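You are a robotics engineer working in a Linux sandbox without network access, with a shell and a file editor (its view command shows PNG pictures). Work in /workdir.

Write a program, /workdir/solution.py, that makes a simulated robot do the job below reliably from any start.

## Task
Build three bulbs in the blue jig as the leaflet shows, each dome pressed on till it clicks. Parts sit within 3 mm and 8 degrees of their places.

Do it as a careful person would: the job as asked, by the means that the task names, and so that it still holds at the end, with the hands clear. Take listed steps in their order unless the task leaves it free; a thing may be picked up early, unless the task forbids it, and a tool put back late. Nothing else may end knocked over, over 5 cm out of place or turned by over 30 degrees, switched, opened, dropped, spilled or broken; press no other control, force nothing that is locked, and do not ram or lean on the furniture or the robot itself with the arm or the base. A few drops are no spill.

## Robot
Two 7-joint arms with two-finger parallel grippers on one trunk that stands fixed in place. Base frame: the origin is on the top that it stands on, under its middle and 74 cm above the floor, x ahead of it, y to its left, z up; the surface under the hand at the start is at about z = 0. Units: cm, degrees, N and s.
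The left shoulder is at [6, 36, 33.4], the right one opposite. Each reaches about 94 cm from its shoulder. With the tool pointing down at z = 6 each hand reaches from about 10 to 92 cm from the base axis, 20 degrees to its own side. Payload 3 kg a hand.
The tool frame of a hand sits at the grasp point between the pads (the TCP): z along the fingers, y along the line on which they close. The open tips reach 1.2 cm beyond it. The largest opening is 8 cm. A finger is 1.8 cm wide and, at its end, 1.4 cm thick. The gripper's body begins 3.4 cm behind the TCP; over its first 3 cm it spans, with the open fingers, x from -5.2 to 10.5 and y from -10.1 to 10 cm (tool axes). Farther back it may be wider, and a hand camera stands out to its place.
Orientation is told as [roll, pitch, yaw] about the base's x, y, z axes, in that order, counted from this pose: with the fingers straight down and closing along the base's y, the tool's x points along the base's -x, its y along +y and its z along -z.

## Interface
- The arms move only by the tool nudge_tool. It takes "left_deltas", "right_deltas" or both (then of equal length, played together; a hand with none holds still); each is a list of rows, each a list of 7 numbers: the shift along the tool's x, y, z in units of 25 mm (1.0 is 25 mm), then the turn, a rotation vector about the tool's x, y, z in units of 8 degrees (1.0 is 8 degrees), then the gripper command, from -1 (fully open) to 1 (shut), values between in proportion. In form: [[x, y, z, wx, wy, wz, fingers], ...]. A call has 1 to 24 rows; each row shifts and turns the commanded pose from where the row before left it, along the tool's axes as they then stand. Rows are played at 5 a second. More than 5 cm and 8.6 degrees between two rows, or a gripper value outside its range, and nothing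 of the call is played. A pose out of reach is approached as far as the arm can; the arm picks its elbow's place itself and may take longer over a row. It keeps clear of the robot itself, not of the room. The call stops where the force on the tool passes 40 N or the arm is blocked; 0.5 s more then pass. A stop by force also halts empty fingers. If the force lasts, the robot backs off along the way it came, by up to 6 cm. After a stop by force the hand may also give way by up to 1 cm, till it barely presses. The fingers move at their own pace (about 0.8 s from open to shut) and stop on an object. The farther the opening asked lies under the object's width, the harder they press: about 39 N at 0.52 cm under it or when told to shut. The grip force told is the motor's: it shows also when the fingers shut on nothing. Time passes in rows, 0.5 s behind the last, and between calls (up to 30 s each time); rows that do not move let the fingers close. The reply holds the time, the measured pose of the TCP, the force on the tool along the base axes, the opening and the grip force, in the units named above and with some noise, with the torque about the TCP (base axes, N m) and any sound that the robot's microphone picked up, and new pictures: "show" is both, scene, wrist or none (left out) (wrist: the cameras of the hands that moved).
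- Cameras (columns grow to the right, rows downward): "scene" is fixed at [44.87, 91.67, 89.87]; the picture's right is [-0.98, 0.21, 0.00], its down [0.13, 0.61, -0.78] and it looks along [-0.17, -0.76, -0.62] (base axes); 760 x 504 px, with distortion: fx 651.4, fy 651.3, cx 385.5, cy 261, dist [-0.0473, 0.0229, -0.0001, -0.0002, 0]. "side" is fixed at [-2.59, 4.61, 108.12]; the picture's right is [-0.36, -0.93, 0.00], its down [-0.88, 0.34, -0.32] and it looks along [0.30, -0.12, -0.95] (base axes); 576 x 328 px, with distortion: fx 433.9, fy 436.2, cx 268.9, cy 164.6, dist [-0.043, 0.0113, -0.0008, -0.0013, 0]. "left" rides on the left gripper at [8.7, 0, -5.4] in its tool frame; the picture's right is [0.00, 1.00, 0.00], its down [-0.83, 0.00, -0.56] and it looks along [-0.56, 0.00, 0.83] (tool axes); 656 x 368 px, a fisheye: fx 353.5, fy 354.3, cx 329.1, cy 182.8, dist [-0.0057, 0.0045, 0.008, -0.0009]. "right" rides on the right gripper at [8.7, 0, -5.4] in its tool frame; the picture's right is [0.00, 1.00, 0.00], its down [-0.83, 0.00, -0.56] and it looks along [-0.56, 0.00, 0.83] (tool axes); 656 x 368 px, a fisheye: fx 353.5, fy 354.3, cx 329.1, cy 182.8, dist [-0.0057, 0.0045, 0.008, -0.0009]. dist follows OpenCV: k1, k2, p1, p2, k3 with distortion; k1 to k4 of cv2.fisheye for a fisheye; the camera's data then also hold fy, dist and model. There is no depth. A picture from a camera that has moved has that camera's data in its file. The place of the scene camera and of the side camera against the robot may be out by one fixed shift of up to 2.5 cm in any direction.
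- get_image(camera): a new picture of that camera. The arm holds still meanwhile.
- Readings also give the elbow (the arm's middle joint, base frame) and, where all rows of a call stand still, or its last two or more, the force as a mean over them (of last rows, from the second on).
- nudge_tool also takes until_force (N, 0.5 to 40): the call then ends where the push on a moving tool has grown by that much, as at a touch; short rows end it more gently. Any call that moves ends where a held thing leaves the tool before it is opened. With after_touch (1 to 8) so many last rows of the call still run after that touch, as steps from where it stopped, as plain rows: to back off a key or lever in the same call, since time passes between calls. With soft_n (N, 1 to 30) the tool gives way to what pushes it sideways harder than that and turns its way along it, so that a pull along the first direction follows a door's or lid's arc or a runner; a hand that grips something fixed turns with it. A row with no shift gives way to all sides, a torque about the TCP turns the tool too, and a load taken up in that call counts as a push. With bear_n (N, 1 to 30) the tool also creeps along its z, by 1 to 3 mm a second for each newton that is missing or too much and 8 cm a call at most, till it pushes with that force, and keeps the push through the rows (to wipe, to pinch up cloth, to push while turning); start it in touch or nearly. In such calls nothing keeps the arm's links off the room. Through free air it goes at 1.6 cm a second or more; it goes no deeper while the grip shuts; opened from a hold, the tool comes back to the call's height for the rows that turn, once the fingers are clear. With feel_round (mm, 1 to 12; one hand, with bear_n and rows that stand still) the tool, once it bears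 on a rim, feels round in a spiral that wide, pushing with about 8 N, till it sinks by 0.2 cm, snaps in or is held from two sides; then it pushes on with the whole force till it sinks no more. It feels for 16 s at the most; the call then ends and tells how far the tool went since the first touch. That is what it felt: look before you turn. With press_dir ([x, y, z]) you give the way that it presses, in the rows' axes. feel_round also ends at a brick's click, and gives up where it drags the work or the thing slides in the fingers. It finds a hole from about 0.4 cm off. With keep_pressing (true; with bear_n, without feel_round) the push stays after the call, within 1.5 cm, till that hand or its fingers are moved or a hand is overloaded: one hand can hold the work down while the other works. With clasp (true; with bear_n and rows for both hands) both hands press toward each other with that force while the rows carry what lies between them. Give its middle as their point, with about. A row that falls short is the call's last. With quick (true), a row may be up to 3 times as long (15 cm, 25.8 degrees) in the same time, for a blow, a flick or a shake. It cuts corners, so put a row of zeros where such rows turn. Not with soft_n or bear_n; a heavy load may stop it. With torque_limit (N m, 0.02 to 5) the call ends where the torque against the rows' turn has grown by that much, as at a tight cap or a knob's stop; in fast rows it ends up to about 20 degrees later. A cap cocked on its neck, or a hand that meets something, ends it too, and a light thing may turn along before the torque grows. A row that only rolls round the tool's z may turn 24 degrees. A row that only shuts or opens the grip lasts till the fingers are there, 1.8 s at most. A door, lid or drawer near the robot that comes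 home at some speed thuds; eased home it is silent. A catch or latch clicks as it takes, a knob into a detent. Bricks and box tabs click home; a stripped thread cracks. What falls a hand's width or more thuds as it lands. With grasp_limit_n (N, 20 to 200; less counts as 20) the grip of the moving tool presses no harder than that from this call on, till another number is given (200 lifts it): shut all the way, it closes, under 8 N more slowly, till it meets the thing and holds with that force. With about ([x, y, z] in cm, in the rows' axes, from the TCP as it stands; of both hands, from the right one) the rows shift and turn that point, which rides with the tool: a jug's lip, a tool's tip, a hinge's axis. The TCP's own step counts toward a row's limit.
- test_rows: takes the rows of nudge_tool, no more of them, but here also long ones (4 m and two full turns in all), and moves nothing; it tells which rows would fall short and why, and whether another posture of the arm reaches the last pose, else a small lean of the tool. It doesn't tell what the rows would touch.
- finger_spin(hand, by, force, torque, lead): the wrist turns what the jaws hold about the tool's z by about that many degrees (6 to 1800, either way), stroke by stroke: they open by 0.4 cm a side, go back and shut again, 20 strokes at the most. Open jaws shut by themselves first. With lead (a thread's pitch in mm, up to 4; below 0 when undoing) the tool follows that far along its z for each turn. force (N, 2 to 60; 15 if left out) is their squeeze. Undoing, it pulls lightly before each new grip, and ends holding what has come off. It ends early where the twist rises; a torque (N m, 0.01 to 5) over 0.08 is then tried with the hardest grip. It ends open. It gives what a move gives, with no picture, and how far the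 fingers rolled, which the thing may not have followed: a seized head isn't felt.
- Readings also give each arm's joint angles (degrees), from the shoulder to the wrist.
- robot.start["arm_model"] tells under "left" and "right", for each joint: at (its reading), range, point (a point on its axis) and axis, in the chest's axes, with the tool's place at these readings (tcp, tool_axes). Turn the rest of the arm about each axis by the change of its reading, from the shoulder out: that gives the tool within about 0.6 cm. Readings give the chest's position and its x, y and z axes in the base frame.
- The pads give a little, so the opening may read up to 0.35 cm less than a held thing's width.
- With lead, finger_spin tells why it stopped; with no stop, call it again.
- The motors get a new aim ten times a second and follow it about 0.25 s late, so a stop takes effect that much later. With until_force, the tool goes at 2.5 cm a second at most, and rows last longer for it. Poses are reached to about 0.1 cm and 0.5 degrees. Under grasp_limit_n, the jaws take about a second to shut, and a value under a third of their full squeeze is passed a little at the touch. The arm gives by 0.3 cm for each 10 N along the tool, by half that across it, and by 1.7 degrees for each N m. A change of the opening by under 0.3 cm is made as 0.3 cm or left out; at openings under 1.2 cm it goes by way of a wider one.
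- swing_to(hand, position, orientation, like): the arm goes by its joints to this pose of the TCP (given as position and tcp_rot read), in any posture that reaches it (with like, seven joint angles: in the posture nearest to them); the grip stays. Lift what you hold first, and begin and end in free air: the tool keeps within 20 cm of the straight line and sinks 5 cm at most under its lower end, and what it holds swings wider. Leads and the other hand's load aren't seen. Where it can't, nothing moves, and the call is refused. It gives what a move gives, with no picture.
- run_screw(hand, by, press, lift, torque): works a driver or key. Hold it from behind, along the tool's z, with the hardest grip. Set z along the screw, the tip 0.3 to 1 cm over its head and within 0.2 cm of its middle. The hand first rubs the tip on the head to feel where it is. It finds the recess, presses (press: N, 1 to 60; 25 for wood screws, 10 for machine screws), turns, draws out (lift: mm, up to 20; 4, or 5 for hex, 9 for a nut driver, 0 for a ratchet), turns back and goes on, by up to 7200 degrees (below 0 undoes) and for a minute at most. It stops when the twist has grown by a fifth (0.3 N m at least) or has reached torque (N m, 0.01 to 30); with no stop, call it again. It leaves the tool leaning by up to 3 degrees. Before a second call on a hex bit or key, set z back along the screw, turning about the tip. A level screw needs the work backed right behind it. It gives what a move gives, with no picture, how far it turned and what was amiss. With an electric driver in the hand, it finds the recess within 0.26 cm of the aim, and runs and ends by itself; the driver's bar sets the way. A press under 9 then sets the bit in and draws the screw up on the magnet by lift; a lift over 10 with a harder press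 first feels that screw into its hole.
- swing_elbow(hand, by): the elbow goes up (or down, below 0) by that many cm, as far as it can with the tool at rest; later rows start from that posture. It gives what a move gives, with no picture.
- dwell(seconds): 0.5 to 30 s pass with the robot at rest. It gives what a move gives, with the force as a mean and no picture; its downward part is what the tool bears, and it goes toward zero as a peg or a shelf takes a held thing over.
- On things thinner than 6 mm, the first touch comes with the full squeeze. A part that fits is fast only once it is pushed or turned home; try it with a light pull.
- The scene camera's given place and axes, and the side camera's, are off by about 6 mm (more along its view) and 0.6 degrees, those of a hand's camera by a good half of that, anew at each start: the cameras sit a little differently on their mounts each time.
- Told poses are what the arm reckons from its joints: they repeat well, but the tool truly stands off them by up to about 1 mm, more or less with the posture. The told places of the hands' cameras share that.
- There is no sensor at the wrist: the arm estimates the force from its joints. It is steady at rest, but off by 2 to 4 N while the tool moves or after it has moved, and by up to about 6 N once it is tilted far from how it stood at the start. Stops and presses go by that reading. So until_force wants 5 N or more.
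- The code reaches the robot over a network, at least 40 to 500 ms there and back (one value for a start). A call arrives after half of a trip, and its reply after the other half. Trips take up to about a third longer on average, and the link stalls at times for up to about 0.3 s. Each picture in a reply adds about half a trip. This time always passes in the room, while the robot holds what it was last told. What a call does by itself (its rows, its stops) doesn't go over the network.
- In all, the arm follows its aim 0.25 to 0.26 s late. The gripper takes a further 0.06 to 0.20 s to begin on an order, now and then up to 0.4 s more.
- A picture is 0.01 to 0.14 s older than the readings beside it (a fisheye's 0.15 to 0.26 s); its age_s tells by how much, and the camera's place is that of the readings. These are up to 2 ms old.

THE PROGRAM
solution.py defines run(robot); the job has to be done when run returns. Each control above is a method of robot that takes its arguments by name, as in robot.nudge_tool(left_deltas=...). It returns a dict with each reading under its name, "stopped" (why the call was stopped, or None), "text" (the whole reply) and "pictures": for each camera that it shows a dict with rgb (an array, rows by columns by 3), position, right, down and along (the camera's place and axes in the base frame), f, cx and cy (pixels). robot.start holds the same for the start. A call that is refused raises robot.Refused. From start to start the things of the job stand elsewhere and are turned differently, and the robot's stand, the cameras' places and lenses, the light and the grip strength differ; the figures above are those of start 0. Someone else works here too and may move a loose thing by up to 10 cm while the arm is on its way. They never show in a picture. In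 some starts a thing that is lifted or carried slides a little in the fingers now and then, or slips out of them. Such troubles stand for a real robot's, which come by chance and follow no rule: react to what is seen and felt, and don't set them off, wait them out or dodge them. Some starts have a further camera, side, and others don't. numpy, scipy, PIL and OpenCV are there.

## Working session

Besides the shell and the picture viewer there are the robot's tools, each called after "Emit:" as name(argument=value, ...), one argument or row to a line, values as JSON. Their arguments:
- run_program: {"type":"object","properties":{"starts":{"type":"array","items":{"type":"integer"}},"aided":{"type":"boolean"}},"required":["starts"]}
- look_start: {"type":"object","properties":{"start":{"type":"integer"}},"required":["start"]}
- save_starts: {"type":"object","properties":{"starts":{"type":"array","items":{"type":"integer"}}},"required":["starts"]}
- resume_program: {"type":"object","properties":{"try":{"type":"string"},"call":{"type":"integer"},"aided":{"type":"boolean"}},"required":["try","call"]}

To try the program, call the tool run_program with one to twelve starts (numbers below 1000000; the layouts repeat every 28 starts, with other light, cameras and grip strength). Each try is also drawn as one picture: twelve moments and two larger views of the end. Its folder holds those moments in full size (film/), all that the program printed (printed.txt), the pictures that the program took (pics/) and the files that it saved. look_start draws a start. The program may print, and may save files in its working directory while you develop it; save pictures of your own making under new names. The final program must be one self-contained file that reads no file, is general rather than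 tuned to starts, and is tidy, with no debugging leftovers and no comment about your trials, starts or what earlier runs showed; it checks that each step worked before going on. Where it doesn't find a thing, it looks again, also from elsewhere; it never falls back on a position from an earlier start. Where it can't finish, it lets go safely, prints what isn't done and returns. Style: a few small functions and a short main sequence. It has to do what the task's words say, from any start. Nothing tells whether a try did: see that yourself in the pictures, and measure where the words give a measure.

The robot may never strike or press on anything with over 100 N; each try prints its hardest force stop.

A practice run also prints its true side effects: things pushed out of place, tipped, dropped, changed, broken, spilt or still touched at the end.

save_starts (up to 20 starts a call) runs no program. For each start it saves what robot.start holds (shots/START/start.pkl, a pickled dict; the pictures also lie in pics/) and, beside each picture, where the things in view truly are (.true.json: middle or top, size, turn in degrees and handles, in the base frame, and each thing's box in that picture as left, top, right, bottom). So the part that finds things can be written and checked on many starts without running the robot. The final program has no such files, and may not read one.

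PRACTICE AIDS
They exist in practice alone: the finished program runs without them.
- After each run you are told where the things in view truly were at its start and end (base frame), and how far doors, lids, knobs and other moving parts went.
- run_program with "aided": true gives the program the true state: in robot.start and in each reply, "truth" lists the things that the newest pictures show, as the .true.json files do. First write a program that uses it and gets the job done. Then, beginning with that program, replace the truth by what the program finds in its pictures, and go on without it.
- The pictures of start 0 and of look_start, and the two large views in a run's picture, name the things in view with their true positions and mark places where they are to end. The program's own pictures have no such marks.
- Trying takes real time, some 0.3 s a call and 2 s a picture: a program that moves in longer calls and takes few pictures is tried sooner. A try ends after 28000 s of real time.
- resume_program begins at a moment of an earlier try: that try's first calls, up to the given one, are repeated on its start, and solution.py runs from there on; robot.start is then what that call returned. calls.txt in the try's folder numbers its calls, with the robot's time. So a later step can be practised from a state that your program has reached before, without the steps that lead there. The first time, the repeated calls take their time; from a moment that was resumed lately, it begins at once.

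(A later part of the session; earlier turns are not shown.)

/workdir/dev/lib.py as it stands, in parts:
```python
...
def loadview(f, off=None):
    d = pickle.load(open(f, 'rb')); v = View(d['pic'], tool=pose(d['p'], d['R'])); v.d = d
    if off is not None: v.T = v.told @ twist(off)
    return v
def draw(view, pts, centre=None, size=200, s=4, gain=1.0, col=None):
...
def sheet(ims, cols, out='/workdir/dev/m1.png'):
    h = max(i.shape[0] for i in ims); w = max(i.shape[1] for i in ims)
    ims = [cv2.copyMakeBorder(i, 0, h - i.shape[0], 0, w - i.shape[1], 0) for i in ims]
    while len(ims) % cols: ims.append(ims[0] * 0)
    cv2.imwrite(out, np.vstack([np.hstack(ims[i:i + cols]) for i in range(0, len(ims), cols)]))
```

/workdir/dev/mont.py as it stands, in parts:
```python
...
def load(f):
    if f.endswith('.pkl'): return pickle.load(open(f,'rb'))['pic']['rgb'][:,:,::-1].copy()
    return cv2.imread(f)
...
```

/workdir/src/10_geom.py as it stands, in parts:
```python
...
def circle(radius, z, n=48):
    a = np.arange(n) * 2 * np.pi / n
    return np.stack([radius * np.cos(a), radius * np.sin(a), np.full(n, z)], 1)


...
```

```bash
cd /workdir; cat runs/007_start0/printed.txt | cut -c1-330; ls runs/007_start0; cat solution.py
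```

```text
noik
[[20, -22, 2], [6, -36, 2]] [   0.    0. -135.] left : row 2 (row 2: the arm would meet the other arm; short by 16.1 cm and 0.0 degrees; no clear posture reaches the last pose from here)
[[20, -22, 6], [6, -36, 6]] [   0.    0. -135.] left : row 2 (row 2: the arm would meet the other arm; short by 18.9 cm and 0.0 degrees; no clear posture reaches the last pose from here)
[[20, -22, 14], [6, -36, 14]] [   0.    0. -135.] left : row 2 (row 2: the arm would meet the other arm; short by 19.8 cm and 0.0 degrees; no clear posture reaches the last pose from here)
[[20, -22, 24], [6, -36, 24]] [   0.    0. -135.] left : row 2 (row 2: the arm would meet the other arm; short by 19.9 cm and 0.0 degrees; no clear posture reaches the last pose from here)
[[24, -18, 2], [6, -36, 2]] [  0.   0. -45.] left : row 2 (row 2: the arm would meet the robot's body; short by 21.0 cm and 0.0 degrees; no clear posture reaches the last pose from here)
[[6, -18, 2], [6, -36, 2]] [  0.   0. -90.] left : row 3 (row 3: the arm would meet the robot's body; short by 15.5 cm and 0.0 degrees; no clear posture reaches the last pose from here)
[[22, 0, 2], [0, 0, 2]] [   0.    0. -179.] left : row 2 (row 2: the arm would meet the robot's body; short by 8.5 cm and 0.0 degrees; no clear posture reaches the last pose from here)
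[[22, 0, 6], [0, 0, 6]] [   0.    0. -179.] left : row 2 (row 2: the arm would meet the robot's body; short by 7.0 cm and 0.0 degrees; no clear posture reaches the last pose from here)
[[22, 0, 14], [0, 0, 14]] [   0.    0. -179.] left : row 2 (row 2: the arm would meet the robot's body; short by 5.2 cm and 0.0 degrees; no clear posture reaches the last pose from here)
[[22, 0, 24], [0, 0, 24]] [   0.    0. -179.] left : row 2 (row 2: the arm would meet the robot's body; short by 3.0 cm and 0.0 degrees; no clear posture reaches the last pose from here; it does with the tool turned 
[[2, -20, 2], [2, 0, 2]] [  0.   0. -90.] left : row 1, 3 (row 1: the arm would meet the other arm; short by 2.4 cm and 0.0 degrees; no clear posture reaches the last pose from here)
[([0.05, 0, 0], [0.05, 0.01, 0.04]), ([0.05, 0, 0], [0.12, -0.03, 0.04]), ([0.05, 0, 0], [0.11, -0.03, 0.04]), ([-0.05, 0, 0], [0.11, -0.03, 0.04]), ([-0.05, 0, 0], [0.0, -0.01, 0.03]), ([0, 0.1, 0], [0.03, 0.11, 0.07]), ([0, -0.1, 0], [0.01, 0.0, 0.04]), ([0, 0, -0.1], [0.12, -0.02, -0.08]), ([0, 0, -2], [0.02, -0.02, -2.07]), 
refused [ 16.4 -46.    9. ] [  76.    6. -130.  171. -161.  -13.  -31.] it found no way there; nothing moved
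refused [ 19.6 -49.1  12. ] [-152.   11.  119.  165.  154.  -23.   35.] it found no way there; nothing moved
refused [ 11.4 -47.6   8. ] [  58.    4. -133.  174. -163.   -9.  -27.] it found no way there; nothing moved
refused [  3.9 -51.1   9. ] [153.   5. 119. 170. 159. -14.  31.] it found no way there; nothing moved
calls.txt
film
film.png
pics
printed.txt
rb0.pkl
rb1.pkl
rb3.pkl
solution.py
import cv2
import numpy as np
from scipy import ndimage
from scipy.optimize import least_squares
from scipy.spatial.transform import Rotation

# ---------------------------------------------------------------- geometry (cm, degrees)

X, Y, Z = np.eye(3)
DOWN = np.diag([-1.0, 1.0, -1.0])


def unit(v):
    return v / np.maximum(np.linalg.norm(v, axis=-1, keepdims=True), 1e-12)


def turn(axis, angle):
    """Rotation matrix (or a stack of them) about a unit axis."""
    return Rotation.from_rotvec(np.multiply.outer(np.radians(angle), axis)).as_matrix()


def pose(position=(0, 0, 0), rotation=None):
    T = np.eye(4)
    T[:3, 3] = position
    if rotation is not None:
        T[:3, :3] = rotation
    return T


def apply(T, points):
    return np.asarray(points) @ T[:3, :3].T + T[:3, 3]


def inv(T):
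    return pose(-T[:3, :3].T @ T[:3, 3], T[:3, :3].T)


def shifted(T, by):
    return pose(by) @ T


def twist(v):
    """The pose given by a shift and a rotation vector in degrees."""
    return pose(v[:3], Rotation.from_rotvec(v[3:], degrees=True).as_matrix())


def rotvec(R):
    return Rotation.from_matrix(R).as_rotvec(degrees=True)


def gap(A, B):
    """Distance and angle between two poses."""
    return np.linalg.norm(A[:3, 3] - B[:3, 3]), np.linalg.norm(rotvec(A[:3, :3].T @ B[:3, :3]))


def between(A, B, share):
    spin = Rotation.from_rotvec(share * rotvec(A[:3, :3].T @ B[:3, :3]), degrees=True)
    return pose(A[:3, 3] + share * (B[:3, 3] - A[:3, 3]), A[:3, :3] @ spin.as_matrix())


def yaw_of(v):
    return np.degrees(np.arctan2(v[1], v[0]))


def tilt_of(T):
    return np.degrees(np.arccos(np.clip(T[2, 2], -1, 1)))


def wrap(angle, period=360):
    return (angle + period / 2) % period - period / 2


def circle(radius, z, n=48):
    a = np.arange(n) * 2 * np.pi / n
    return np.stack([radius * np.cos(a), radius * np.sin(a), np.full(n, z)], 1)


def grid(*axes):
    return np.stack(np.meshgrid(*axes, indexing='ij'), -1).reshape(-1, len(axes)).astype(float)


# ---------------------------------------------------------------- cameras

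class View:
    """A picture with its camera. T is the camera's pose: x right, y down, z along."""

    def __init__(self, picture, T=None, tool=None, opening=8.0):
        self.rgb = np.asarray(picture['rgb'], np.float32)
        self.grey = self.rgb.mean(2)
        self.f = np.array([picture['f'], picture.get('fy', picture['f'])], float)
        self.c = np.array([picture['cx'], picture['cy']], float)
        self.k = np.array(picture.get('dist', np.zeros(5)), float)
        self.fisheye = picture.get('model') == 'fisheye'
        axes = np.array([picture['right'], picture['down'], picture['along']], float).T
        self.told = pose(picture['position'], Rotation.from_matrix(axes).as_matrix())
        self.T = self.told if T is None else T
        self.tool, self.opening = tool, opening

    def bend(self, theta):
        """Distance from the picture's centre, in focal lengths, of a ray at this angle."""
        k = self.k
        if self.fisheye:
            t = theta ** 2
            return theta * (1 + t * (k[0] + t * (k[1] + t * (k[2] + t * k[3]))))
        r = np.tan(np.minimum(theta, 1.1))
        return r * (1 + r ** 2 * (k[0] + r ** 2 * k[1]))

    def project(self, points):
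        p = (np.asarray(points) - self.T[:3, 3]) @ self.T[:3, :3]
        r = np.maximum(np.hypot(p[..., 0], p[..., 1]), 1e-9)
        theta = np.minimum(np.arctan2(r, p[..., 2]), 1.6)
        return p[..., :2] * (self.bend(theta) / r)[..., None] * self.f + self.c

    def rays(self, pixels):
        d = (np.asarray(pixels, float) - self.c) / self.f
        r = np.maximum(np.linalg.norm(d, axis=-1), 1e-9)
        angles = np.linspace(0, 1.4 if self.fisheye else 1.1, 600)
        theta = np.interp(r, self.bend(angles), angles)
        local = np.concatenate([d * (np.sin(theta) / r)[..., None], np.cos(theta)[..., None]], -1)
        return local @ self.T[:3, :3].T

    def on_level(self, pixels, z):
        """Where the rays through these pixels meet the level plane at height z."""
        d = self.rays(pixels)
        return self.T[:3, 3] + d * ((z - self.T[2, 3]) / np.minimum(d[..., 2], -1e-3))[..., None]

    def inside(self, pixels, margin=2):
        size = np.array(self.grey.shape[::-1]) - 1
        return ((pixels >= margin) & (pixels <= size - margin)).all(-1)


def sample(image, pixels):
    """The picture's values at (sub)pixels of any shape."""
    flat = np.asarray(pixels, np.float32).reshape(-1, 2)
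    rows = np.resize(flat, (-(-len(flat) // 1024), 1024, 2))
    out = cv2.remap(image, rows, None, cv2.INTER_LINEAR, borderMode=cv2.BORDER_REPLICATE)
    return out.reshape((-1,) + image.shape[2:])[:len(flat)].reshape(pixels.shape[:-1] + image.shape[2:])


# ---------------------------------------------------------------- arm kinematics

class Chain:
    """An arm's kinematics, from robot.start['arm_model']. Joint angles are as read."""

    def __init__(self, model, chest):
        points, axes = np.array(model['point']) + chest, unit(np.array(model['axis']))
        tcp = np.array(model['tcp']) + chest
        for j in range(6, -1, -1):      # stretch the arm straight up, where all readings are 0
            R = turn(axes[j], -model['at'][j])
            points[j + 1:] = (points[j + 1:] - points[j]) @ R.T + points[j]
            axes[j + 1:] = axes[j + 1:] @ R.T
            tcp = R @ (tcp - points[j]) + points[j]
        self.points, self.axes, self.tcp = points, np.round(axes), tcp
        self.shoulder = points[0]
        self.signs = self.axes.sum(1)
        self.low, self.high = np.array(model['range']).T

    def frames(self, q):
        """For postures q (n, 7): how each link has moved from the stretched arm (n, 7, 4, 4)."""
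        q = np.atleast_2d(q)
        out = np.zeros((len(q), 7, 4, 4))
        T = np.eye(4)
        for j in range(7):
            step = np.tile(np.eye(4), (len(q), 1, 1))
            step[:, :3, :3] = turn(self.axes[j], q[:, j])
            step[:, :3, 3] = self.points[j] - step[:, :3, :3] @ self.points[j]
            T = out[:, j] = T @ step
        return out

    def tool(self, q):
        return self.frames(q)[0, 6] @ pose(self.tcp)

    def slack(self, q):
        """How far each posture keeps from the nearest end of a joint's range."""
        return np.minimum(q - self.low, self.high - q).min(-1)

    def postures(self, T, step=4.0):
        """The postures that reach T, in closed form for each of many angles of the last joint."""
        upper, fore = self.points[3] - self.points[0], self.points[4] - self.points[3]
        q7 = np.tile(np.arange(self.low[6], self.high[6], step), 2)
        R6 = T[:3, :3] @ turn(Z, -q7 * self.signs[6])
        reach = T[:3, 3] - R6 @ (self.tcp - self.points[4]) - self.shoulder
        with np.errstate(invalid='ignore', divide='ignore'):
            bend = np.arccos(((reach ** 2).sum(1) - upper @ upper - fore @ fore)
                             / (2 * np.linalg.norm(upper) * np.linalg.norm(fore)))
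            q4 = np.degrees(bend + np.arctan2(upper[0], upper[2]) - np.arctan2(fore[0], fore[2]))
            in4 = turn(Y, -np.nan_to_num(q4)) @ upper + fore
            in6 = np.einsum('nji,nj->ni', R6, reach)
            spread = np.arccos(in4[:, 2] / np.hypot(in6[:, 0], in6[:, 2]))
        q6 = np.degrees(np.repeat([1, -1], len(q7) // 2) * spread - np.arctan2(in6[:, 0], in6[:, 2]))
        ok = np.isfinite(q4 + q6)
        if not ok.any():
            return np.zeros((0, 7))
        q4, q6, q7, in4, in6, R6 = (a[ok] for a in (q4, q6, q7, in4, in6, R6))
        q5 = yaw_of(in4.T) - yaw_of(np.einsum('nij,nj->in', turn(Y, q6), in6))
        R3 = R6 @ turn(Y, -q6) @ turn(Z, -q5) @ turn(Y, -q4)
        q1, q3 = yaw_of(R3[:, :, 2].T), yaw_of([-R3[:, 2, 0], R3[:, 2, 1]])
        q2 = np.degrees(np.arccos(np.clip(R3[:, 2, 2], -1, 1)))
        q = np.vstack([np.stack([q1, q2, q3, q4, q5, q6, q7 * self.signs[6]], 1),
                       np.stack([q1 + 180, -q2, q3 + 180, q4, q5, q6, q7 * self.signs[6]], 1)]) * self.signs
        middle = (self.low + self.high) / 2
        q = wrap(q - middle) + middle
        return q[self.slack(q) > 0]

    def follow(self, q, T, rounds=12):
        """The postures near q (n, 7) that reach T, and whether each of them does."""
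        q = np.array(q, float, ndmin=2)
        for _ in range(rounds):
            F = self.frames(q)
            tcp = F[:, 6, :3, :3] @ self.tcp + F[:, 6, :3, 3]
            spin = Rotation.from_matrix(T[..., :3, :3] @ F[:, 6, :3, :3].transpose(0, 2, 1)).as_rotvec()
            error = np.hstack([T[..., :3, 3] - tcp, 25 * spin])
            size = np.linalg.norm(error, axis=1)
            if size.max() < 0.02:
                break
            axes = np.einsum('njab,jb->nja', F[..., :3, :3], self.axes)
            points = np.einsum('njab,jb->nja', F[..., :3, :3], self.points) + F[..., :3, 3]
            J = np.concatenate([np.cross(axes, tcp[:, None] - points), 25 * axes], 2)
            error *= np.minimum(1, 5 / np.maximum(size, 1e-9))[:, None]
            pull = np.linalg.solve(J.transpose(0, 2, 1) @ J + 0.5 * np.eye(6), error[..., None])
            q = np.clip(q + np.degrees(J @ pull)[..., 0], self.low, self.high)
        return q, size < 0.1


import numpy as np, cv2, pickle, json
from scipy.spatial.transform import Rotation as Rot
R0 = np.diag([-1.0, 1.0, -1.0])
def rpy_to_R(rpy): return Rot.from_euler('xyz', rpy, degrees=True).as_matrix() @ R0
def R_to_rpy(R): return Rot.from_matrix(R @ R0).as_euler('xyz', degrees=True)
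def down(yaw, pitch=0, roll=0): return rpy_to_R([roll, pitch, yaw])
class Arm:
    def __init__(s, robot, name, st):
        s.robot, s.name, s.st = robot, name, st
        s.grip = -1.0
    @property
    def p(s): return np.array(s.st['r'][s.name + '_position'], float)
    @property
    def R(s): return rpy_to_R(s.st['r'][s.name + '_tcp_rot'])
    def rows(s, p, R, step=4.5, turn=8.0, p0=None, R_0=None):
        p0 = s.p if p0 is None else p0; R_0 = s.R if R_0 is None else R_0
        rv = Rot.from_matrix(R_0.T @ R).as_rotvec()
        n = max(1, int(np.ceil(max(np.linalg.norm(p - p0) / step, np.degrees(np.linalg.norm(rv)) / turn))))
        out = []
        for i in range(n):
            Ri = R_0 @ Rot.from_rotvec(rv * i / n).as_matrix()
            out.append(list(Ri.T @ (p - p0) / n / 2.5) + list(np.degrees(rv) / n / 8) + [s.grip])
        return [[float(x) for x in r] for r in out]
    def call(s, rows, **kw):
        r = s.robot.nudge_tool(**{s.name + '_deltas': rows}, **kw)
        s.st['r'] = r
        if r['stopped']: print('STOP', s.name, r['stopped'])
        return r
    def move(s, p, R=None, step=4.5, turn=8.0, **kw):
        p = np.array(p, float); R = s.R if R is None else R
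        rows = s.rows(p, R, step, turn)
        for i in range(0, len(rows), 24):
            r = s.call(rows[i:i + 24], **kw)
            if r['stopped']: break
        return r
    def width(s, w, **kw):
        s.grip = float(np.clip(1 - w / 4, -1, 1))
        return s.call([[0, 0, 0, 0, 0, 0, s.grip]], **kw)
    def look(s, tag=None):
        r = s.robot.get_image(camera=s.name)
        pic = r['pictures'][s.name]
        if tag: pickle.dump(dict(pic=pic, truth=r.get('truth'), p=s.p, R=s.R), open(tag + '.pkl', 'wb'))
        return pic
CAM_T = np.array([8.7, 0, -5.4]); CAM_A = np.array([-0.563, 0, 0.826])
def view(arm, target, dist, yaw, pitch, tag=None, safe=None):
    R = down(yaw, pitch)
    p = np.array(target, float) - R @ (CAM_T + CAM_A * dist)
    if safe:
        arm.move([arm.p[0], arm.p[1], max(safe, arm.p[2])])
        arm.move([p[0], p[1], max(safe, p[2])], R)
    arm.move(p, R)
    print(tag, np.round(p, 1), arm.p, arm.st['r'][arm.name + '_joint angles'])
    return arm.look(tag)
def swing(arm, ch, T, pick=None):
    q0 = np.array(arm.st['r'][arm.name + '_joint angles'])
    Q = ch.postures(T, 2)
    if not len(Q): print('noik'); return False
    cost = np.abs(Q - q0).sum(1) * 0.05 + np.abs(Q[:, 2]) - np.minimum(ch.slack(Q), 15) * 3 if pick is None else pick(Q)
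    q = Q[np.argmin(cost)]
    t0 = arm.st['r']['clock']
    try:
        r = arm.robot.swing_to(hand=arm.name, position=[float(x) for x in T[:3, 3]], orientation=[float(x) for x in R_to_rpy(T[:3, :3])], like=[float(x) for x in q])
        arm.st['r'] = r
        if pick: print('swing', np.round(q), r[arm.name + '_joint angles'], arm.p - T[:3, 3], r['stopped'], round(r['clock'] - t0, 1))
        return True
    except arm.robot.Refused as e:
        print('refused', T[:3, 3], np.round(q), e); return False
def vpose(target, dist, yaw, pitch, roll=0):
    R = down(yaw, pitch, roll)
    return pose(np.array(target, float) - R @ (CAM_T + CAM_A * dist), R)
def run(robot):
    np.set_printoptions(precision=2, suppress=True, linewidth=200)
    st = {'r': robot.start}
    L, Rr = Arm(robot, 'left', st), Arm(robot, 'right', st)
    C = {h: Chain(robot.start['arm_model'][h], np.array(robot.start['chest position'])) for h in ('left', 'right')}
    swing(Rr, C['right'], pose([30, -70, 32], down(-50)))
    for i, (tg, d, yaw, pitch) in enumerate([([6, -36, 12], 38, -90, -30), ([0, 0, 20], 40, -180, -45), ([0, 0, 20], 32, -90, -50), ([5, -5, 0], 45, -90, 25)]):
        if swing(L, C['left'], vpose(tg, d, yaw, pitch)): L.look(f'rb{i}')
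    def probe(arm, pts, R):
        p0, R_0, rows = arm.p, arm.R, []
        for p in pts:
            rows += arm.rows(np.array(p, float), R, 400, 170, p0, R_0); p0, R_0 = np.array(p, float), R
        t = robot.test_rows(**{arm.name + '_deltas': rows})['text']
        print(pts[-2:], np.round(R_to_rpy(R)), t.replace('hand would fall short', '').replace('another posture of the arm reaches the last pose', 'other')[:170])
    swing(L, C['left'], pose([26, -16, 25], down(-90)))
    for z in (2, 6, 14, 24):
        probe(L, [[20, -22, z], [6, -36, z]], down(-135))
    probe(L, [[24, -18, 2], [6, -36, 2]], down(-45))
    probe(L, [[6, -18, 25], [6, -18, 2], [6, -36, 2]], down(-90))
    for z in (2, 6, 14, 24):
        probe(L, [[22, 0, z], [0, 0, z]], down(-179))
    probe(L, [[2, -20, 25], [2, -20, 2], [2, 0, 2]], down(-90))
    # fine moves
    L.move([29, -13, 14]); p0 = L.p; out = []
    for d in ([.05, 0, 0], [.05, 0, 0], [.05, 0, 0], [-.05, 0, 0], [-.05, 0, 0], [0, .1, 0], [0, -.1, 0], [0, 0, -.1], [0, 0, -2], [0, 0, 0], [0, 0, 2], [0, 0, 0]):
        L.call([list(L.R.T @ np.array(d) / 2.5) + [0, 0, 0, -1]]); out.append((d, (L.p - p0).round(2).tolist()))
    print(out)
    swing(L, C['left'], pose([40, 45, 32], down(0)))
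    for tg, yaw, z in (([16.4, -46], 138, 9), ([19.6, -49.1], 136, 12), ([11.4, -47.6], 115, 8), ([3.9, -51.1], 82, 9)):
        if swing(Rr, C['right'], pose(tg + [z], down(yaw)), lambda Q: -C['right'].slack(Q) + 100 * (Q[:, 1] < 0)):
            probe(Rr, [tg + [3]], down(yaw)); probe(Rr, [tg + [25]], down(yaw))
            r = Rr.move(tg + [4], step=2); print(Rr.p, r['right_joint angles'])
            r = Rr.move(tg + [z], step=2); print(Rr.p, r['right_joint angles'])
            robot.get_image(camera='scene')
```

```bash
cd /workdir; cat dev/mont.py dev/lib.py; ls runs/007_start0/pics; cat runs/007_start0/calls.txt | head -60; python3 - <<'E'
import pickle,cv2,numpy as np
ims=[]
for i in (0,1,3):
    d=pickle.load(open(f'runs/007_start0/rb{i}.pkl','rb'));print(d['p'],d['pic']['position'],d['pic']['along'])
    ims.append(d['pic']['rgb'])
ims.append(np.zeros_like(ims[0]))
cv2.imwrite('dev/m2.png',np.vstack([np.hstack(ims[:2]),np.hstack(ims[2:])])[...,::-1])
E
```

```text
import sys, cv2, pickle, numpy as np, os
def load(f):
    if f.endswith('.pkl'): return pickle.load(open(f,'rb'))['pic']['rgb'][:,:,::-1].copy()
    return cv2.imread(f)
def mont(files, out, cols=2, scale=1.0, rot=False, crop=None):
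    ims=[]
    for f in files:
        im=load(f)
        if crop: im=im[crop[1]:crop[3],crop[0]:crop[2]]
        if rot: im=im[::-1,::-1]
        im=cv2.resize(np.ascontiguousarray(im),None,fx=scale,fy=scale,interpolation=cv2.INTER_CUBIC)
        cv2.putText(im,os.path.basename(f)[:-4],(4,14),0,0.5,(0,255,255),1)
        ims.append(im)
    h=max(i.shape[0] for i in ims); w=max(i.shape[1] for i in ims)
    ims=[cv2.copyMakeBorder(i,0,h-i.shape[0],0,w-i.shape[1],0) for i in ims]
    while len(ims)%cols: ims.append(ims[0]*0)
    cv2.imwrite(out,np.vstack([np.hstack(ims[i:i+cols]) for i in range(0,len(ims),cols)]))
if __name__=='__main__':
    import argparse
    a=argparse.ArgumentParser(); a.add_argument('files',nargs='+'); a.add_argument('-o',default='dev/m.png'); a.add_argument('-c',type=int,default=2); a.add_argument('-s',type=float,default=1); a.add_argument('-r',action='store_true'); a.add_argument('--crop',type=int,nargs=4)
    a=a.parse_args(); mont(a.files,a.o,a.c,a.s,a.r,a.crop)
import pickle, time, glob, json, sys, os
for _f in sorted(glob.glob('/workdir/src/*.py')): exec(compile(open(_f).read(), _f, 'exec'))
np.set_printoptions(precision=2, suppress=True, linewidth=200)
def loadview(f, off=None):
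    d = pickle.load(open(f, 'rb')); v = View(d['pic'], tool=pose(d['p'], d['R'])); v.d = d
    if off is not None: v.T = v.told @ twist(off)
    return v
def draw(view, pts, centre=None, size=200, s=4, gain=1.0, col=None):
    im = np.clip(view.rgb[:, :, ::-1] * gain, 0, 255).astype(np.uint8)
    px = [view.project(p) if p.shape[-1] == 3 else p for p in pts]
    c = np.concatenate([p.reshape(-1, 2) for p in px]).mean(0) if centre is None else view.project(centre)
    w, h = (size, size) if np.isscalar(size) else size
    o = np.round(c - [w / 2, h / 2])
    M = np.array([[s, 0, -o[0] * s], [0, s, -o[1] * s]], float)
    im = cv2.warpAffine(im, M, (int(w * s), int(h * s)), flags=cv2.INTER_CUBIC)
    cols = [(0, 0, 255), (0, 255, 0), (255, 255, 0), (255, 0, 255), (0, 255, 255), (255, 128, 0)]
    for i, p in enumerate(px):
        for q in p.reshape(-1, 2): cv2.circle(im, tuple(int(a) for a in np.round((q - o) * s * 4)), 4, cols[i % 6], -1, cv2.LINE_AA, 2)
    return im[::-1, ::-1].copy()
def sheet(ims, cols, out='/workdir/dev/m1.png'):
    h = max(i.shape[0] for i in ims); w = max(i.shape[1] for i in ims)
    ims = [cv2.copyMakeBorder(i, 0, h - i.shape[0], 0, w - i.shape[1], 0) for i in ims]
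    while len(ims) % cols: ims.append(ims[0] * 0)
    cv2.imwrite(out, np.vstack([np.hstack(ims[i:i + cols]) for i in range(0, len(ims), cols)]))
000_left.json
000_left.png
000_right.json
000_right.png
000_scene.json
000_scene.png
000_side.json
000_side.png
004_left.json
004_left.png
006_left.json
006_left.png
009_left.json
009_left.png
1 2.5 s swing_to
2 5.2 s swing_to
3 5.3 s get_image
4 9.4 s swing_to
5 9.5 s get_image
6 13.8 s swing_to
7 13.9 s get_image
8 15.8 s swing_to
9 15.9 s test_rows
10 16.0 s test_rows
11 16.1 s test_rows
12 16.1 s test_rows
13 16.2 s test_rows
14 16.3 s test_rows
15 16.4 s test_rows
16 16.4 s test_rows
17 16.5 s test_rows
18 16.6 s test_rows
19 16.7 s test_rows
20 17.9 s nudge_tool
21 18.7 s nudge_tool
22 19.4 s nudge_tool
23 20.2 s nudge_tool
24 21.0 s nudge_tool
25 21.8 s nudge_tool
26 22.6 s nudge_tool
27 23.4 s nudge_tool
28 24.1 s nudge_tool
29 24.9 s nudge_tool
30 25.7 s nudge_tool
31 26.5 s nudge_tool
32 27.3 s nudge_tool
33 30.2 s swing_to
[  6.   -12.02  28.11] [ 6.08 -1.98 28.36] [-1.00e-04 -9.00e-01 -4.36e-01]
[29.35  0.04 29.72] [ 3.932e+01 -2.000e-02  2.729e+01] [-0.9826 -0.     -0.1857]
[ 5.02 -3.33 35.82] [ 5.08  2.18 44.24] [-0.002  -0.1633 -0.9866]
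```

View /workdir/dev/m2.png

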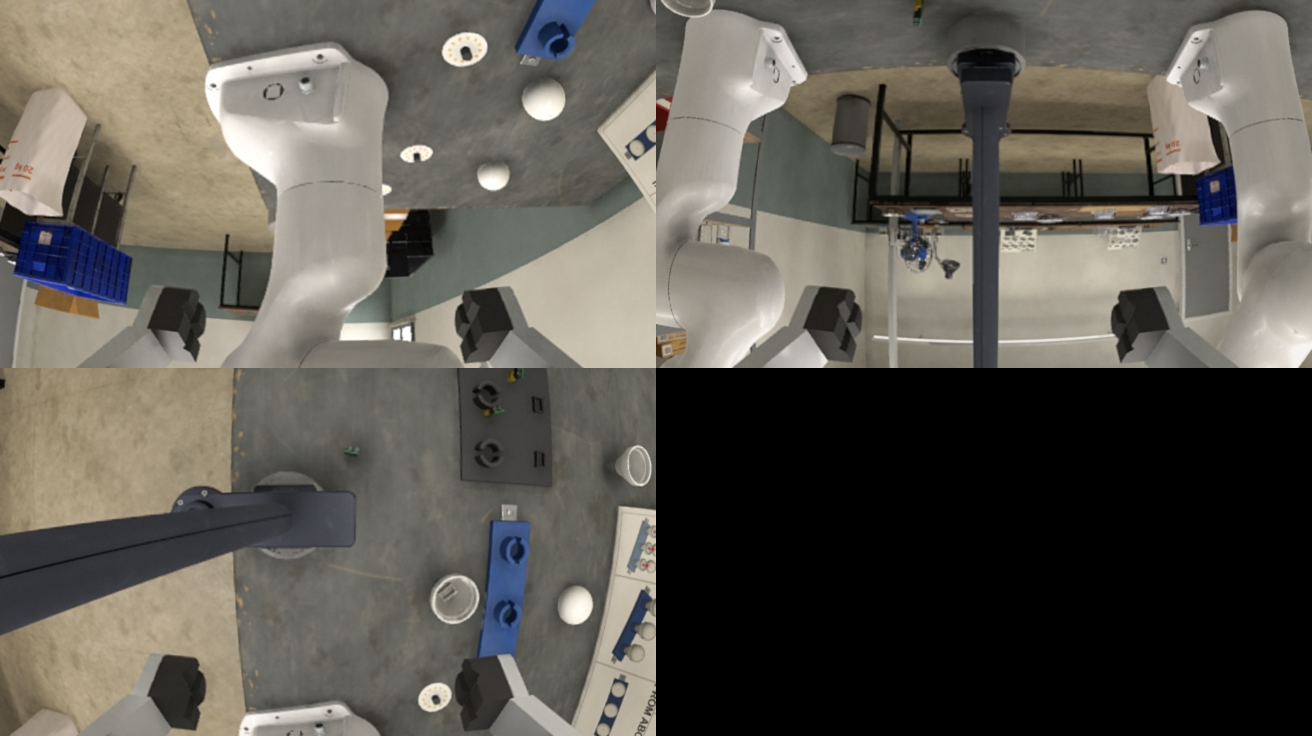

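```bash
cd /workdir; ls shots/0 shots/0/pics; python3 - <<'E'
import json,glob,numpy as np
print(open(glob.glob('shots/0/pics/*scene.true.json')[0]).read()[:1500])
E
```

```text
shots/0:
pics
start.pkl

shots/0/pics:
000_left.json
000_left.png
000_left.true.json
000_right.json
000_right.png
000_right.true.json
000_scene.json
000_scene.png
000_scene.true.json
000_side.json
000_side.png
000_side.true.json
{"time_s": 0.0, "things": [{"name": "bulb body", "centre": [48.7, 8.7, 3.4], "size": [5.7, 5.7, 6.8], "yaw": -147.0, "tilt": 0, "foot_top_z": [0.0, 6.8], "box": [252, 337, 286, 379]}, {"name": "bulb driver", "centre": [7.5, 7.7, 1.5], "size": [1.6, 0.9, 3.0], "yaw": -10.0, "tilt": 0, "foot_top_z": [0.0, 3.0], "box": [484, 324, 494, 338]}, {"name": "diode plate", "centre": [20.5, -26.7, 0.7], "size": [5.1, 5.1, 1.4], "yaw": -174.0, "tilt": 0, "foot_top_z": [0.0, 1.4], "box": [373, 234, 396, 248]}, {"name": "bulb body", "centre": [22.2, 26.7, 4.0], "size": [5.7, 5.7, 6.8], "yaw": 54.0, "tilt": 0, "foot_top_z": [0.6, 7.4], "box": [426, 387, 462, 432]}, {"name": "bulb driver", "centre": [29.5, 19.6, 2.1], "size": [1.6, 0.9, 3.0], "yaw": 80.0, "tilt": 0, "foot_top_z": [0.6, 3.6], "box": [386, 387, 392, 405]}, {"name": "diode plate", "centre": [19.6, -49.1, 0.7], "size": [5.1, 5.1, 1.4], "yaw": -68.0, "tilt": 0, "foot_top_z": [0.0, 1.4], "box": [359, 185, 380, 195]}, {"name": "bulb body", "centre": [19.4, -9.3, 3.4], "size": [5.7, 5.7, 6.8], "yaw": -141.0, "tilt": 0, "foot_top_z": [0.0, 6.8], "box": [394, 255, 422, 292]}, {"name": "bulb driver", "centre": [25.8, 13.8, 2.1], "size": [1.6, 0.9, 3.0], "yaw": 21.0, "tilt": 0, "foot_top_z": [0.6, 3.6], "box": [398, 359, 407, 374]}, {"name": "diode plate", "centre": [15.1, -62.6, 0.7], "size": [5.1, 5.1, 1.4], "yaw": 139.0, "tilt":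 0, "foot_top_z": [0.0, 1.4], "box": [367, 157, 386, 167]}, {"name": "opal dome", "centre": [33.4, -32.1, 2.
```

```bash
cd /workdir; cat > dev/truth.py <<'E'
import json,glob,numpy as np
def truth(s):
    out=[]
    for f in sorted(glob.glob(f'/workdir/shots/{s}/pics/*.true.json')):
        for t in json.load(open(f))['things']:
            if not any(o['name']==t['name'] and np.allclose(o['centre'],t['centre'],atol=.05) for o in out): out.append(t)
    return out
E
python3 - <<'E'
import sys; sys.path.insert(0,'dev')
from truth import *
import pickle
names=set()
for s in range(28):
    T=truth(s); names|={t['name'] for t in T}
    P=[t for t in T if t['name'] in('bulb body','bulb driver','diode plate','opal dome')]
    j=[t for t in T if 'jig' in t['name']][0]
    line=f"{s} n={len(P)} jig {j['centre'][:2]} {j['yaw']}: "
    for t in P:
        x,y,_=t['centre']
        dr,dl,dm=np.hypot(x-6,y+36),np.hypot(x-6,y-36),np.hypot(x,y)
        if min(dr,dl)<21 or dm<14:
            line+=f"{t['name'].split()[1][:3]}({x},{y}|{min(dr,dl,dm):.0f}{'L' if t['tilt'] else ''}) "
    print(line)
print(names)
d=pickle.load(open('shots/0/start.pkl','rb')); print(d['arm_model']['right']['range'],d['arm_model']['left']['range'])
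E
python3 - <<'E'
import sys; sys.path.insert(0,'/workdir/dev')
from truth import *
import cv2
im=np.full((1300,560,3),255,np.uint8)
col={'bulb body':(0,0,255),'bulb driver':(0,160,0),'diode plate':(0,200,255),'opal dome':(255,0,0)}
f=lambda x,y:(int((x+10)*6.5),int((100-y)*6.5))
for s in range(28):
    for t in truth(s):
        if t['name'] in col: cv2.circle(im,f(*t['centre'][:2]),4,col[t['name']],-1)
for c,r in(((6,36),7),((6,-36),7),((0,0),5.5),((6,36),28),((6,-36),28)): cv2.circle(im,f(*c),int(r*6.5),(0,0,0),1)
cv2.imwrite('/workdir/dev/m1.png',cv2.rotate(im,cv2.ROTATE_90_COUNTERCLOCKWISE))
E
```

```text
Traceback (most recent call last):
  File "<stdin>", line 8, in <module>
IndexError: list index out of range
```

View /workdir/dev/m1.png

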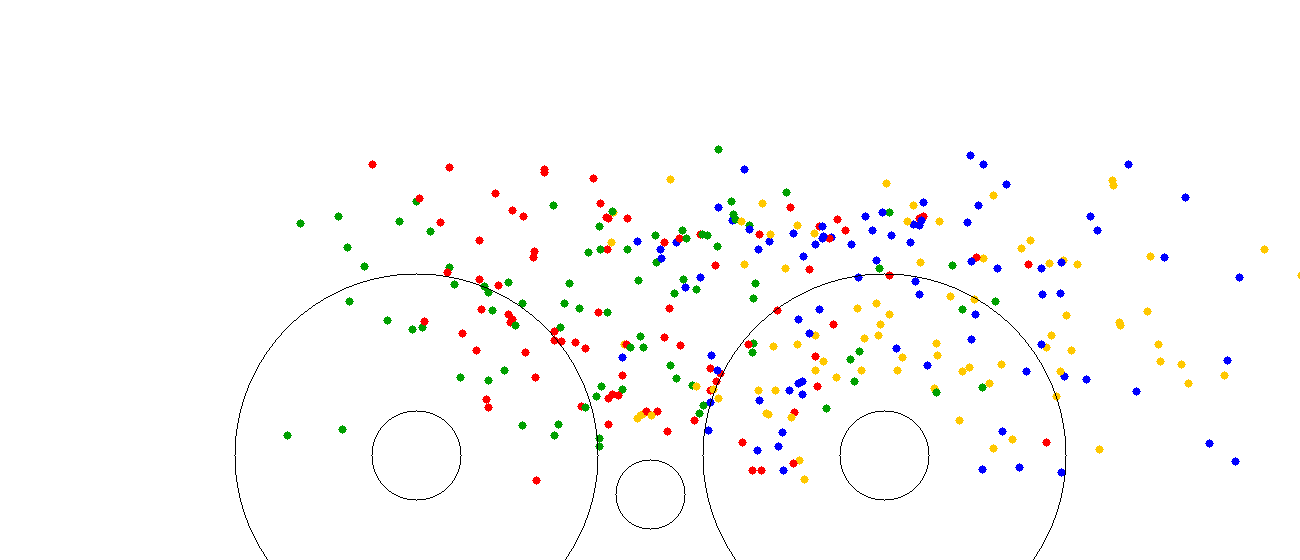

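```bash
cd /workdir; python3 - <<'E'
import sys; sys.path.insert(0,'dev')
from truth import *
import pickle
names=set()
for s in range(28):
    T=truth(s); names|={t['name'] for t in T}
    P=[t for t in T if t['name'] in('bulb body','bulb driver','diode plate','opal dome')]
    line=f"{s} n={len(P)}: "
    for t in P:
        x,y,_=t['centre']
        dr,dl,dm=np.hypot(x-6,y+36),np.hypot(x-6,y-36),np.hypot(x,y)
        if min(dr,dl)<20 or dm<14 or (min(dr,dl)<28 and abs(y)>40) or t['tilt']:
            line+=f"{t['name'].split()[1][:3]}({x},{y}|{min(dr,dl,dm):.0f}{'L' if t['tilt'] else ''}) "
    print(line)
print(names)
d=pickle.load(open('shots/0/start.pkl','rb')); print(d['arm_model']['right']['range'],d['arm_model']['left']['range'])
for s in range(0,28,4):
    d=pickle.load(open(f'shots/{s}/start.pkl','rb')); print(d['chest position'], d['arm_model']['right']['point'][0],d['arm_model']['left']['point'][0])
E
```

```text
0 n=12: dri(7.5,7.7|11) pla(20.5,-26.7|17) bod(22.2,26.7|19) pla(19.6,-49.1|19) 
1 n=12: pla(20.0,-54.0|23) pla(19.1,-32.5|14) dom(15.4,-23.4|16) dom(30.9,-41.4|25) 
2 n=12: pla(12.4,1.2|12) bod(13.4,24.8|13) pla(2.4,-23.8|13) 
3 n=12: dri(26.9,40.4|21) bod(12.9,0.5|13) dom(23.9,-49.5|22) dom(17.4,-23.4|17) 
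4 n=12: pla(21.1,-38.9|15) pla(30.6,-46.3|27) dom(6.9,-16.5|18) 
5 n=12: dri(19.1,22.4|19) bod(2.2,17.5|18) pla(5.3,-23.0|13) dom(19.0,-57.9|25) 
6 n=12: bod(12.7,-22.3|15) 
7 n=12: bod(14.7,25.2|14) pla(12.3,1.4|12) dom(22.6,-37.9|17) 
8 n=12: bod(11.4,-6.8|13) pla(21.5,-44.2|18) dri(16.5,-51.2|18) dri(13.3,-27.1|12) pla(7.2,-52.9|17) 
9 n=12: dri(25.8,35.0|20) dom(9.6,-20.4|16) 
10 n=12: pla(12.4,-18.3|19) pla(16.4,-43.7|13) dom(3.7,-20.5|16) 
11 n=12: dri(38.3,-10.4|40L) pla(8.6,-55.8|20) dri(15.7,-44.1|13) pla(17.2,-52.2|20) 
12 n=12: dri(8.7,7.8|12) pla(11.4,-47.6|13) dri(23.3,-15.9|27L) pla(19.2,-25.5|17) dom(27.7,-50.1|26) 
13 n=12: bod(16.7,-25.8|15) bod(40.1,-16.9|39L) dom(19.9,-42.7|15) 
14 n=12: pla(11.7,2.0|12) pla(16.0,-19.3|19) dom(7.4,-19.8|16) dom(9.9,-9.0|13) 
15 n=12: bod(4.8,-22.1|14) dri(20.9,-30.8|16) dom(4.2,-56.8|21) 
16 n=12: bod(3.7,-17.2|18) dri(17.4,-31.5|12) dom(9.7,-54.3|19) 
17 n=12: bod(12.8,-1.1|13) pla(12.6,-17.9|19) bod(34.3,31.2|29L) pla(19.0,-48.0|18) 
18 n=12: bod(21.3,-25.4|19) dri(28.5,-48.0|26) dri(22.0,-32.3|16) bod(8.1,-61.0|25) 
19 n=12: bod(9.8,-2.7|10) 
20 n=12: pla(30.0,-49.9|28) pla(18.1,-28.7|14) dom(3.5,-63.3|27) 
21 n=12: dri(29.7,46.3|26) dri(10.0,47.3|12) dri(9.2,55.7|20) pla(12.3,-0.2|12) 
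22 n=12: dom(3.9,-51.1|15) 
23 n=12: bod(10.8,6.4|13) dri(32.6,12.4|35L) pla(19.2,-38.1|13) bod(35.3,-10.0|37L) dom(32.9,-40.9|27) 
24 n=12: dri(10.7,19.6|17) bod(23.4,11.4|26L) dri(17.6,24.8|16) pla(24.0,-33.0|18) 
25 n=12: dom(16.1,-21.5|18) 
26 n=12: dri(25.4,36.5|19) pla(11.9,-21.7|15) dri(18.1,29.1|14) pla(24.6,-35.2|19) 
27 n=12: dri(37.7,3.4|38L) pla(23.3,-44.1|19) dom(17.2,-22.8|17) 
{'frosted lens', 'scrap tray', 'leaflet', 'bulb driver', 'opal dome', 'bulb body', 'diode plate'}
[[-164.0, 164.0], [-99.0, 99.0], [-164.0, 164.0], [6.0, 174.0], [-164.0, 164.0], [-33.0, 179.0], [-209.0, 119.0]] [[-164.0, 164.0], [-99.0, 99.0], [-164.0, 164.0], [6.0, 174.0], [-164.0, 164.0], [-33.0, 179.0], [-209.0, 119.0]]
[-0.01, -0.01, 33.4] [6.0, -36.0, 0.0] [6.0, 36.0, 0.0]
[-0.0, -0.01, 33.43] [6.0, -36.0, 0.0] [6.0, 36.0, 0.0]
[0.0, 0.0, 33.39] [6.0, -36.0, 0.0] [6.0, 36.0, 0.0]
[0.01, -0.01, 33.4] [6.0, -36.0, 0.0] [6.0, 36.0, 0.0]
[-0.01, 0.01, 33.4] [6.0, -36.0, 0.0] [6.0, 36.0, 0.0]
[0.01, -0.0, 33.4] [6.0, -36.0, 0.0] [6.0, 36.0, 0.0]
[0.0, 0.02, 33.41] [6.0, -36.0, 0.0] [6.0, 36.0, 0.0]
```

```bash
cd /workdir; python3 - <<'E'
exec(open('dev/lib.py').read())
v1=loadview('runs/007_start0/rb1.pkl'); v3=loadview('runs/007_start0/rb3.pkl'); v0=loadview('runs/007_start0/rb0.pkl')
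def box(x0,x1,y0,y1,z0,z1):
    P=[]
    for a in (x0,x1):
        for b in (y0,y1): P.append(np.linspace([a,b,z0],[a,b,z1],30))
    for z in (z0,z1):
        for a in (x0,x1): P.append(np.linspace([a,y0,z],[a,y1,z],20))
        for b in (y0,y1): P.append(np.linspace([x0,b,z],[x1,b,z],20))
    return np.vstack(P)
pts=[circle(5,0),circle(5,5),box(-8,6,-2.5,2.5,10,11),np.linspace([0,0,0],[0,0,30],31)]
b=[circle(7,0)+[6,-36,0],circle(5.5,14)+[6,-36,0],box(-9.4,6,-45.5,-26.5,0,1)]
sheet([draw(v1,pts,np.array([0,0,10.]),220,3,1.5),draw(v3,pts,np.array([0,0,5.]),220,3,1.5),draw(v0,b,np.array([3,-36,10.]),260,2.5)],3)
import sys; sys.path.insert(0,'dev')
from truth import *
for s in range(28):
    for t in truth(s):
        if t['name']=='frosted lens': print(s,t)
E
```

```text
26 {'name': 'frosted lens', 'centre': [29.2, 83.0, 11.2], 'size': [4.7, 4.7, 1.3], 'yaw': -90.0, 'tilt': 0, 'foot_top_z': [10.5, 11.8]}
```

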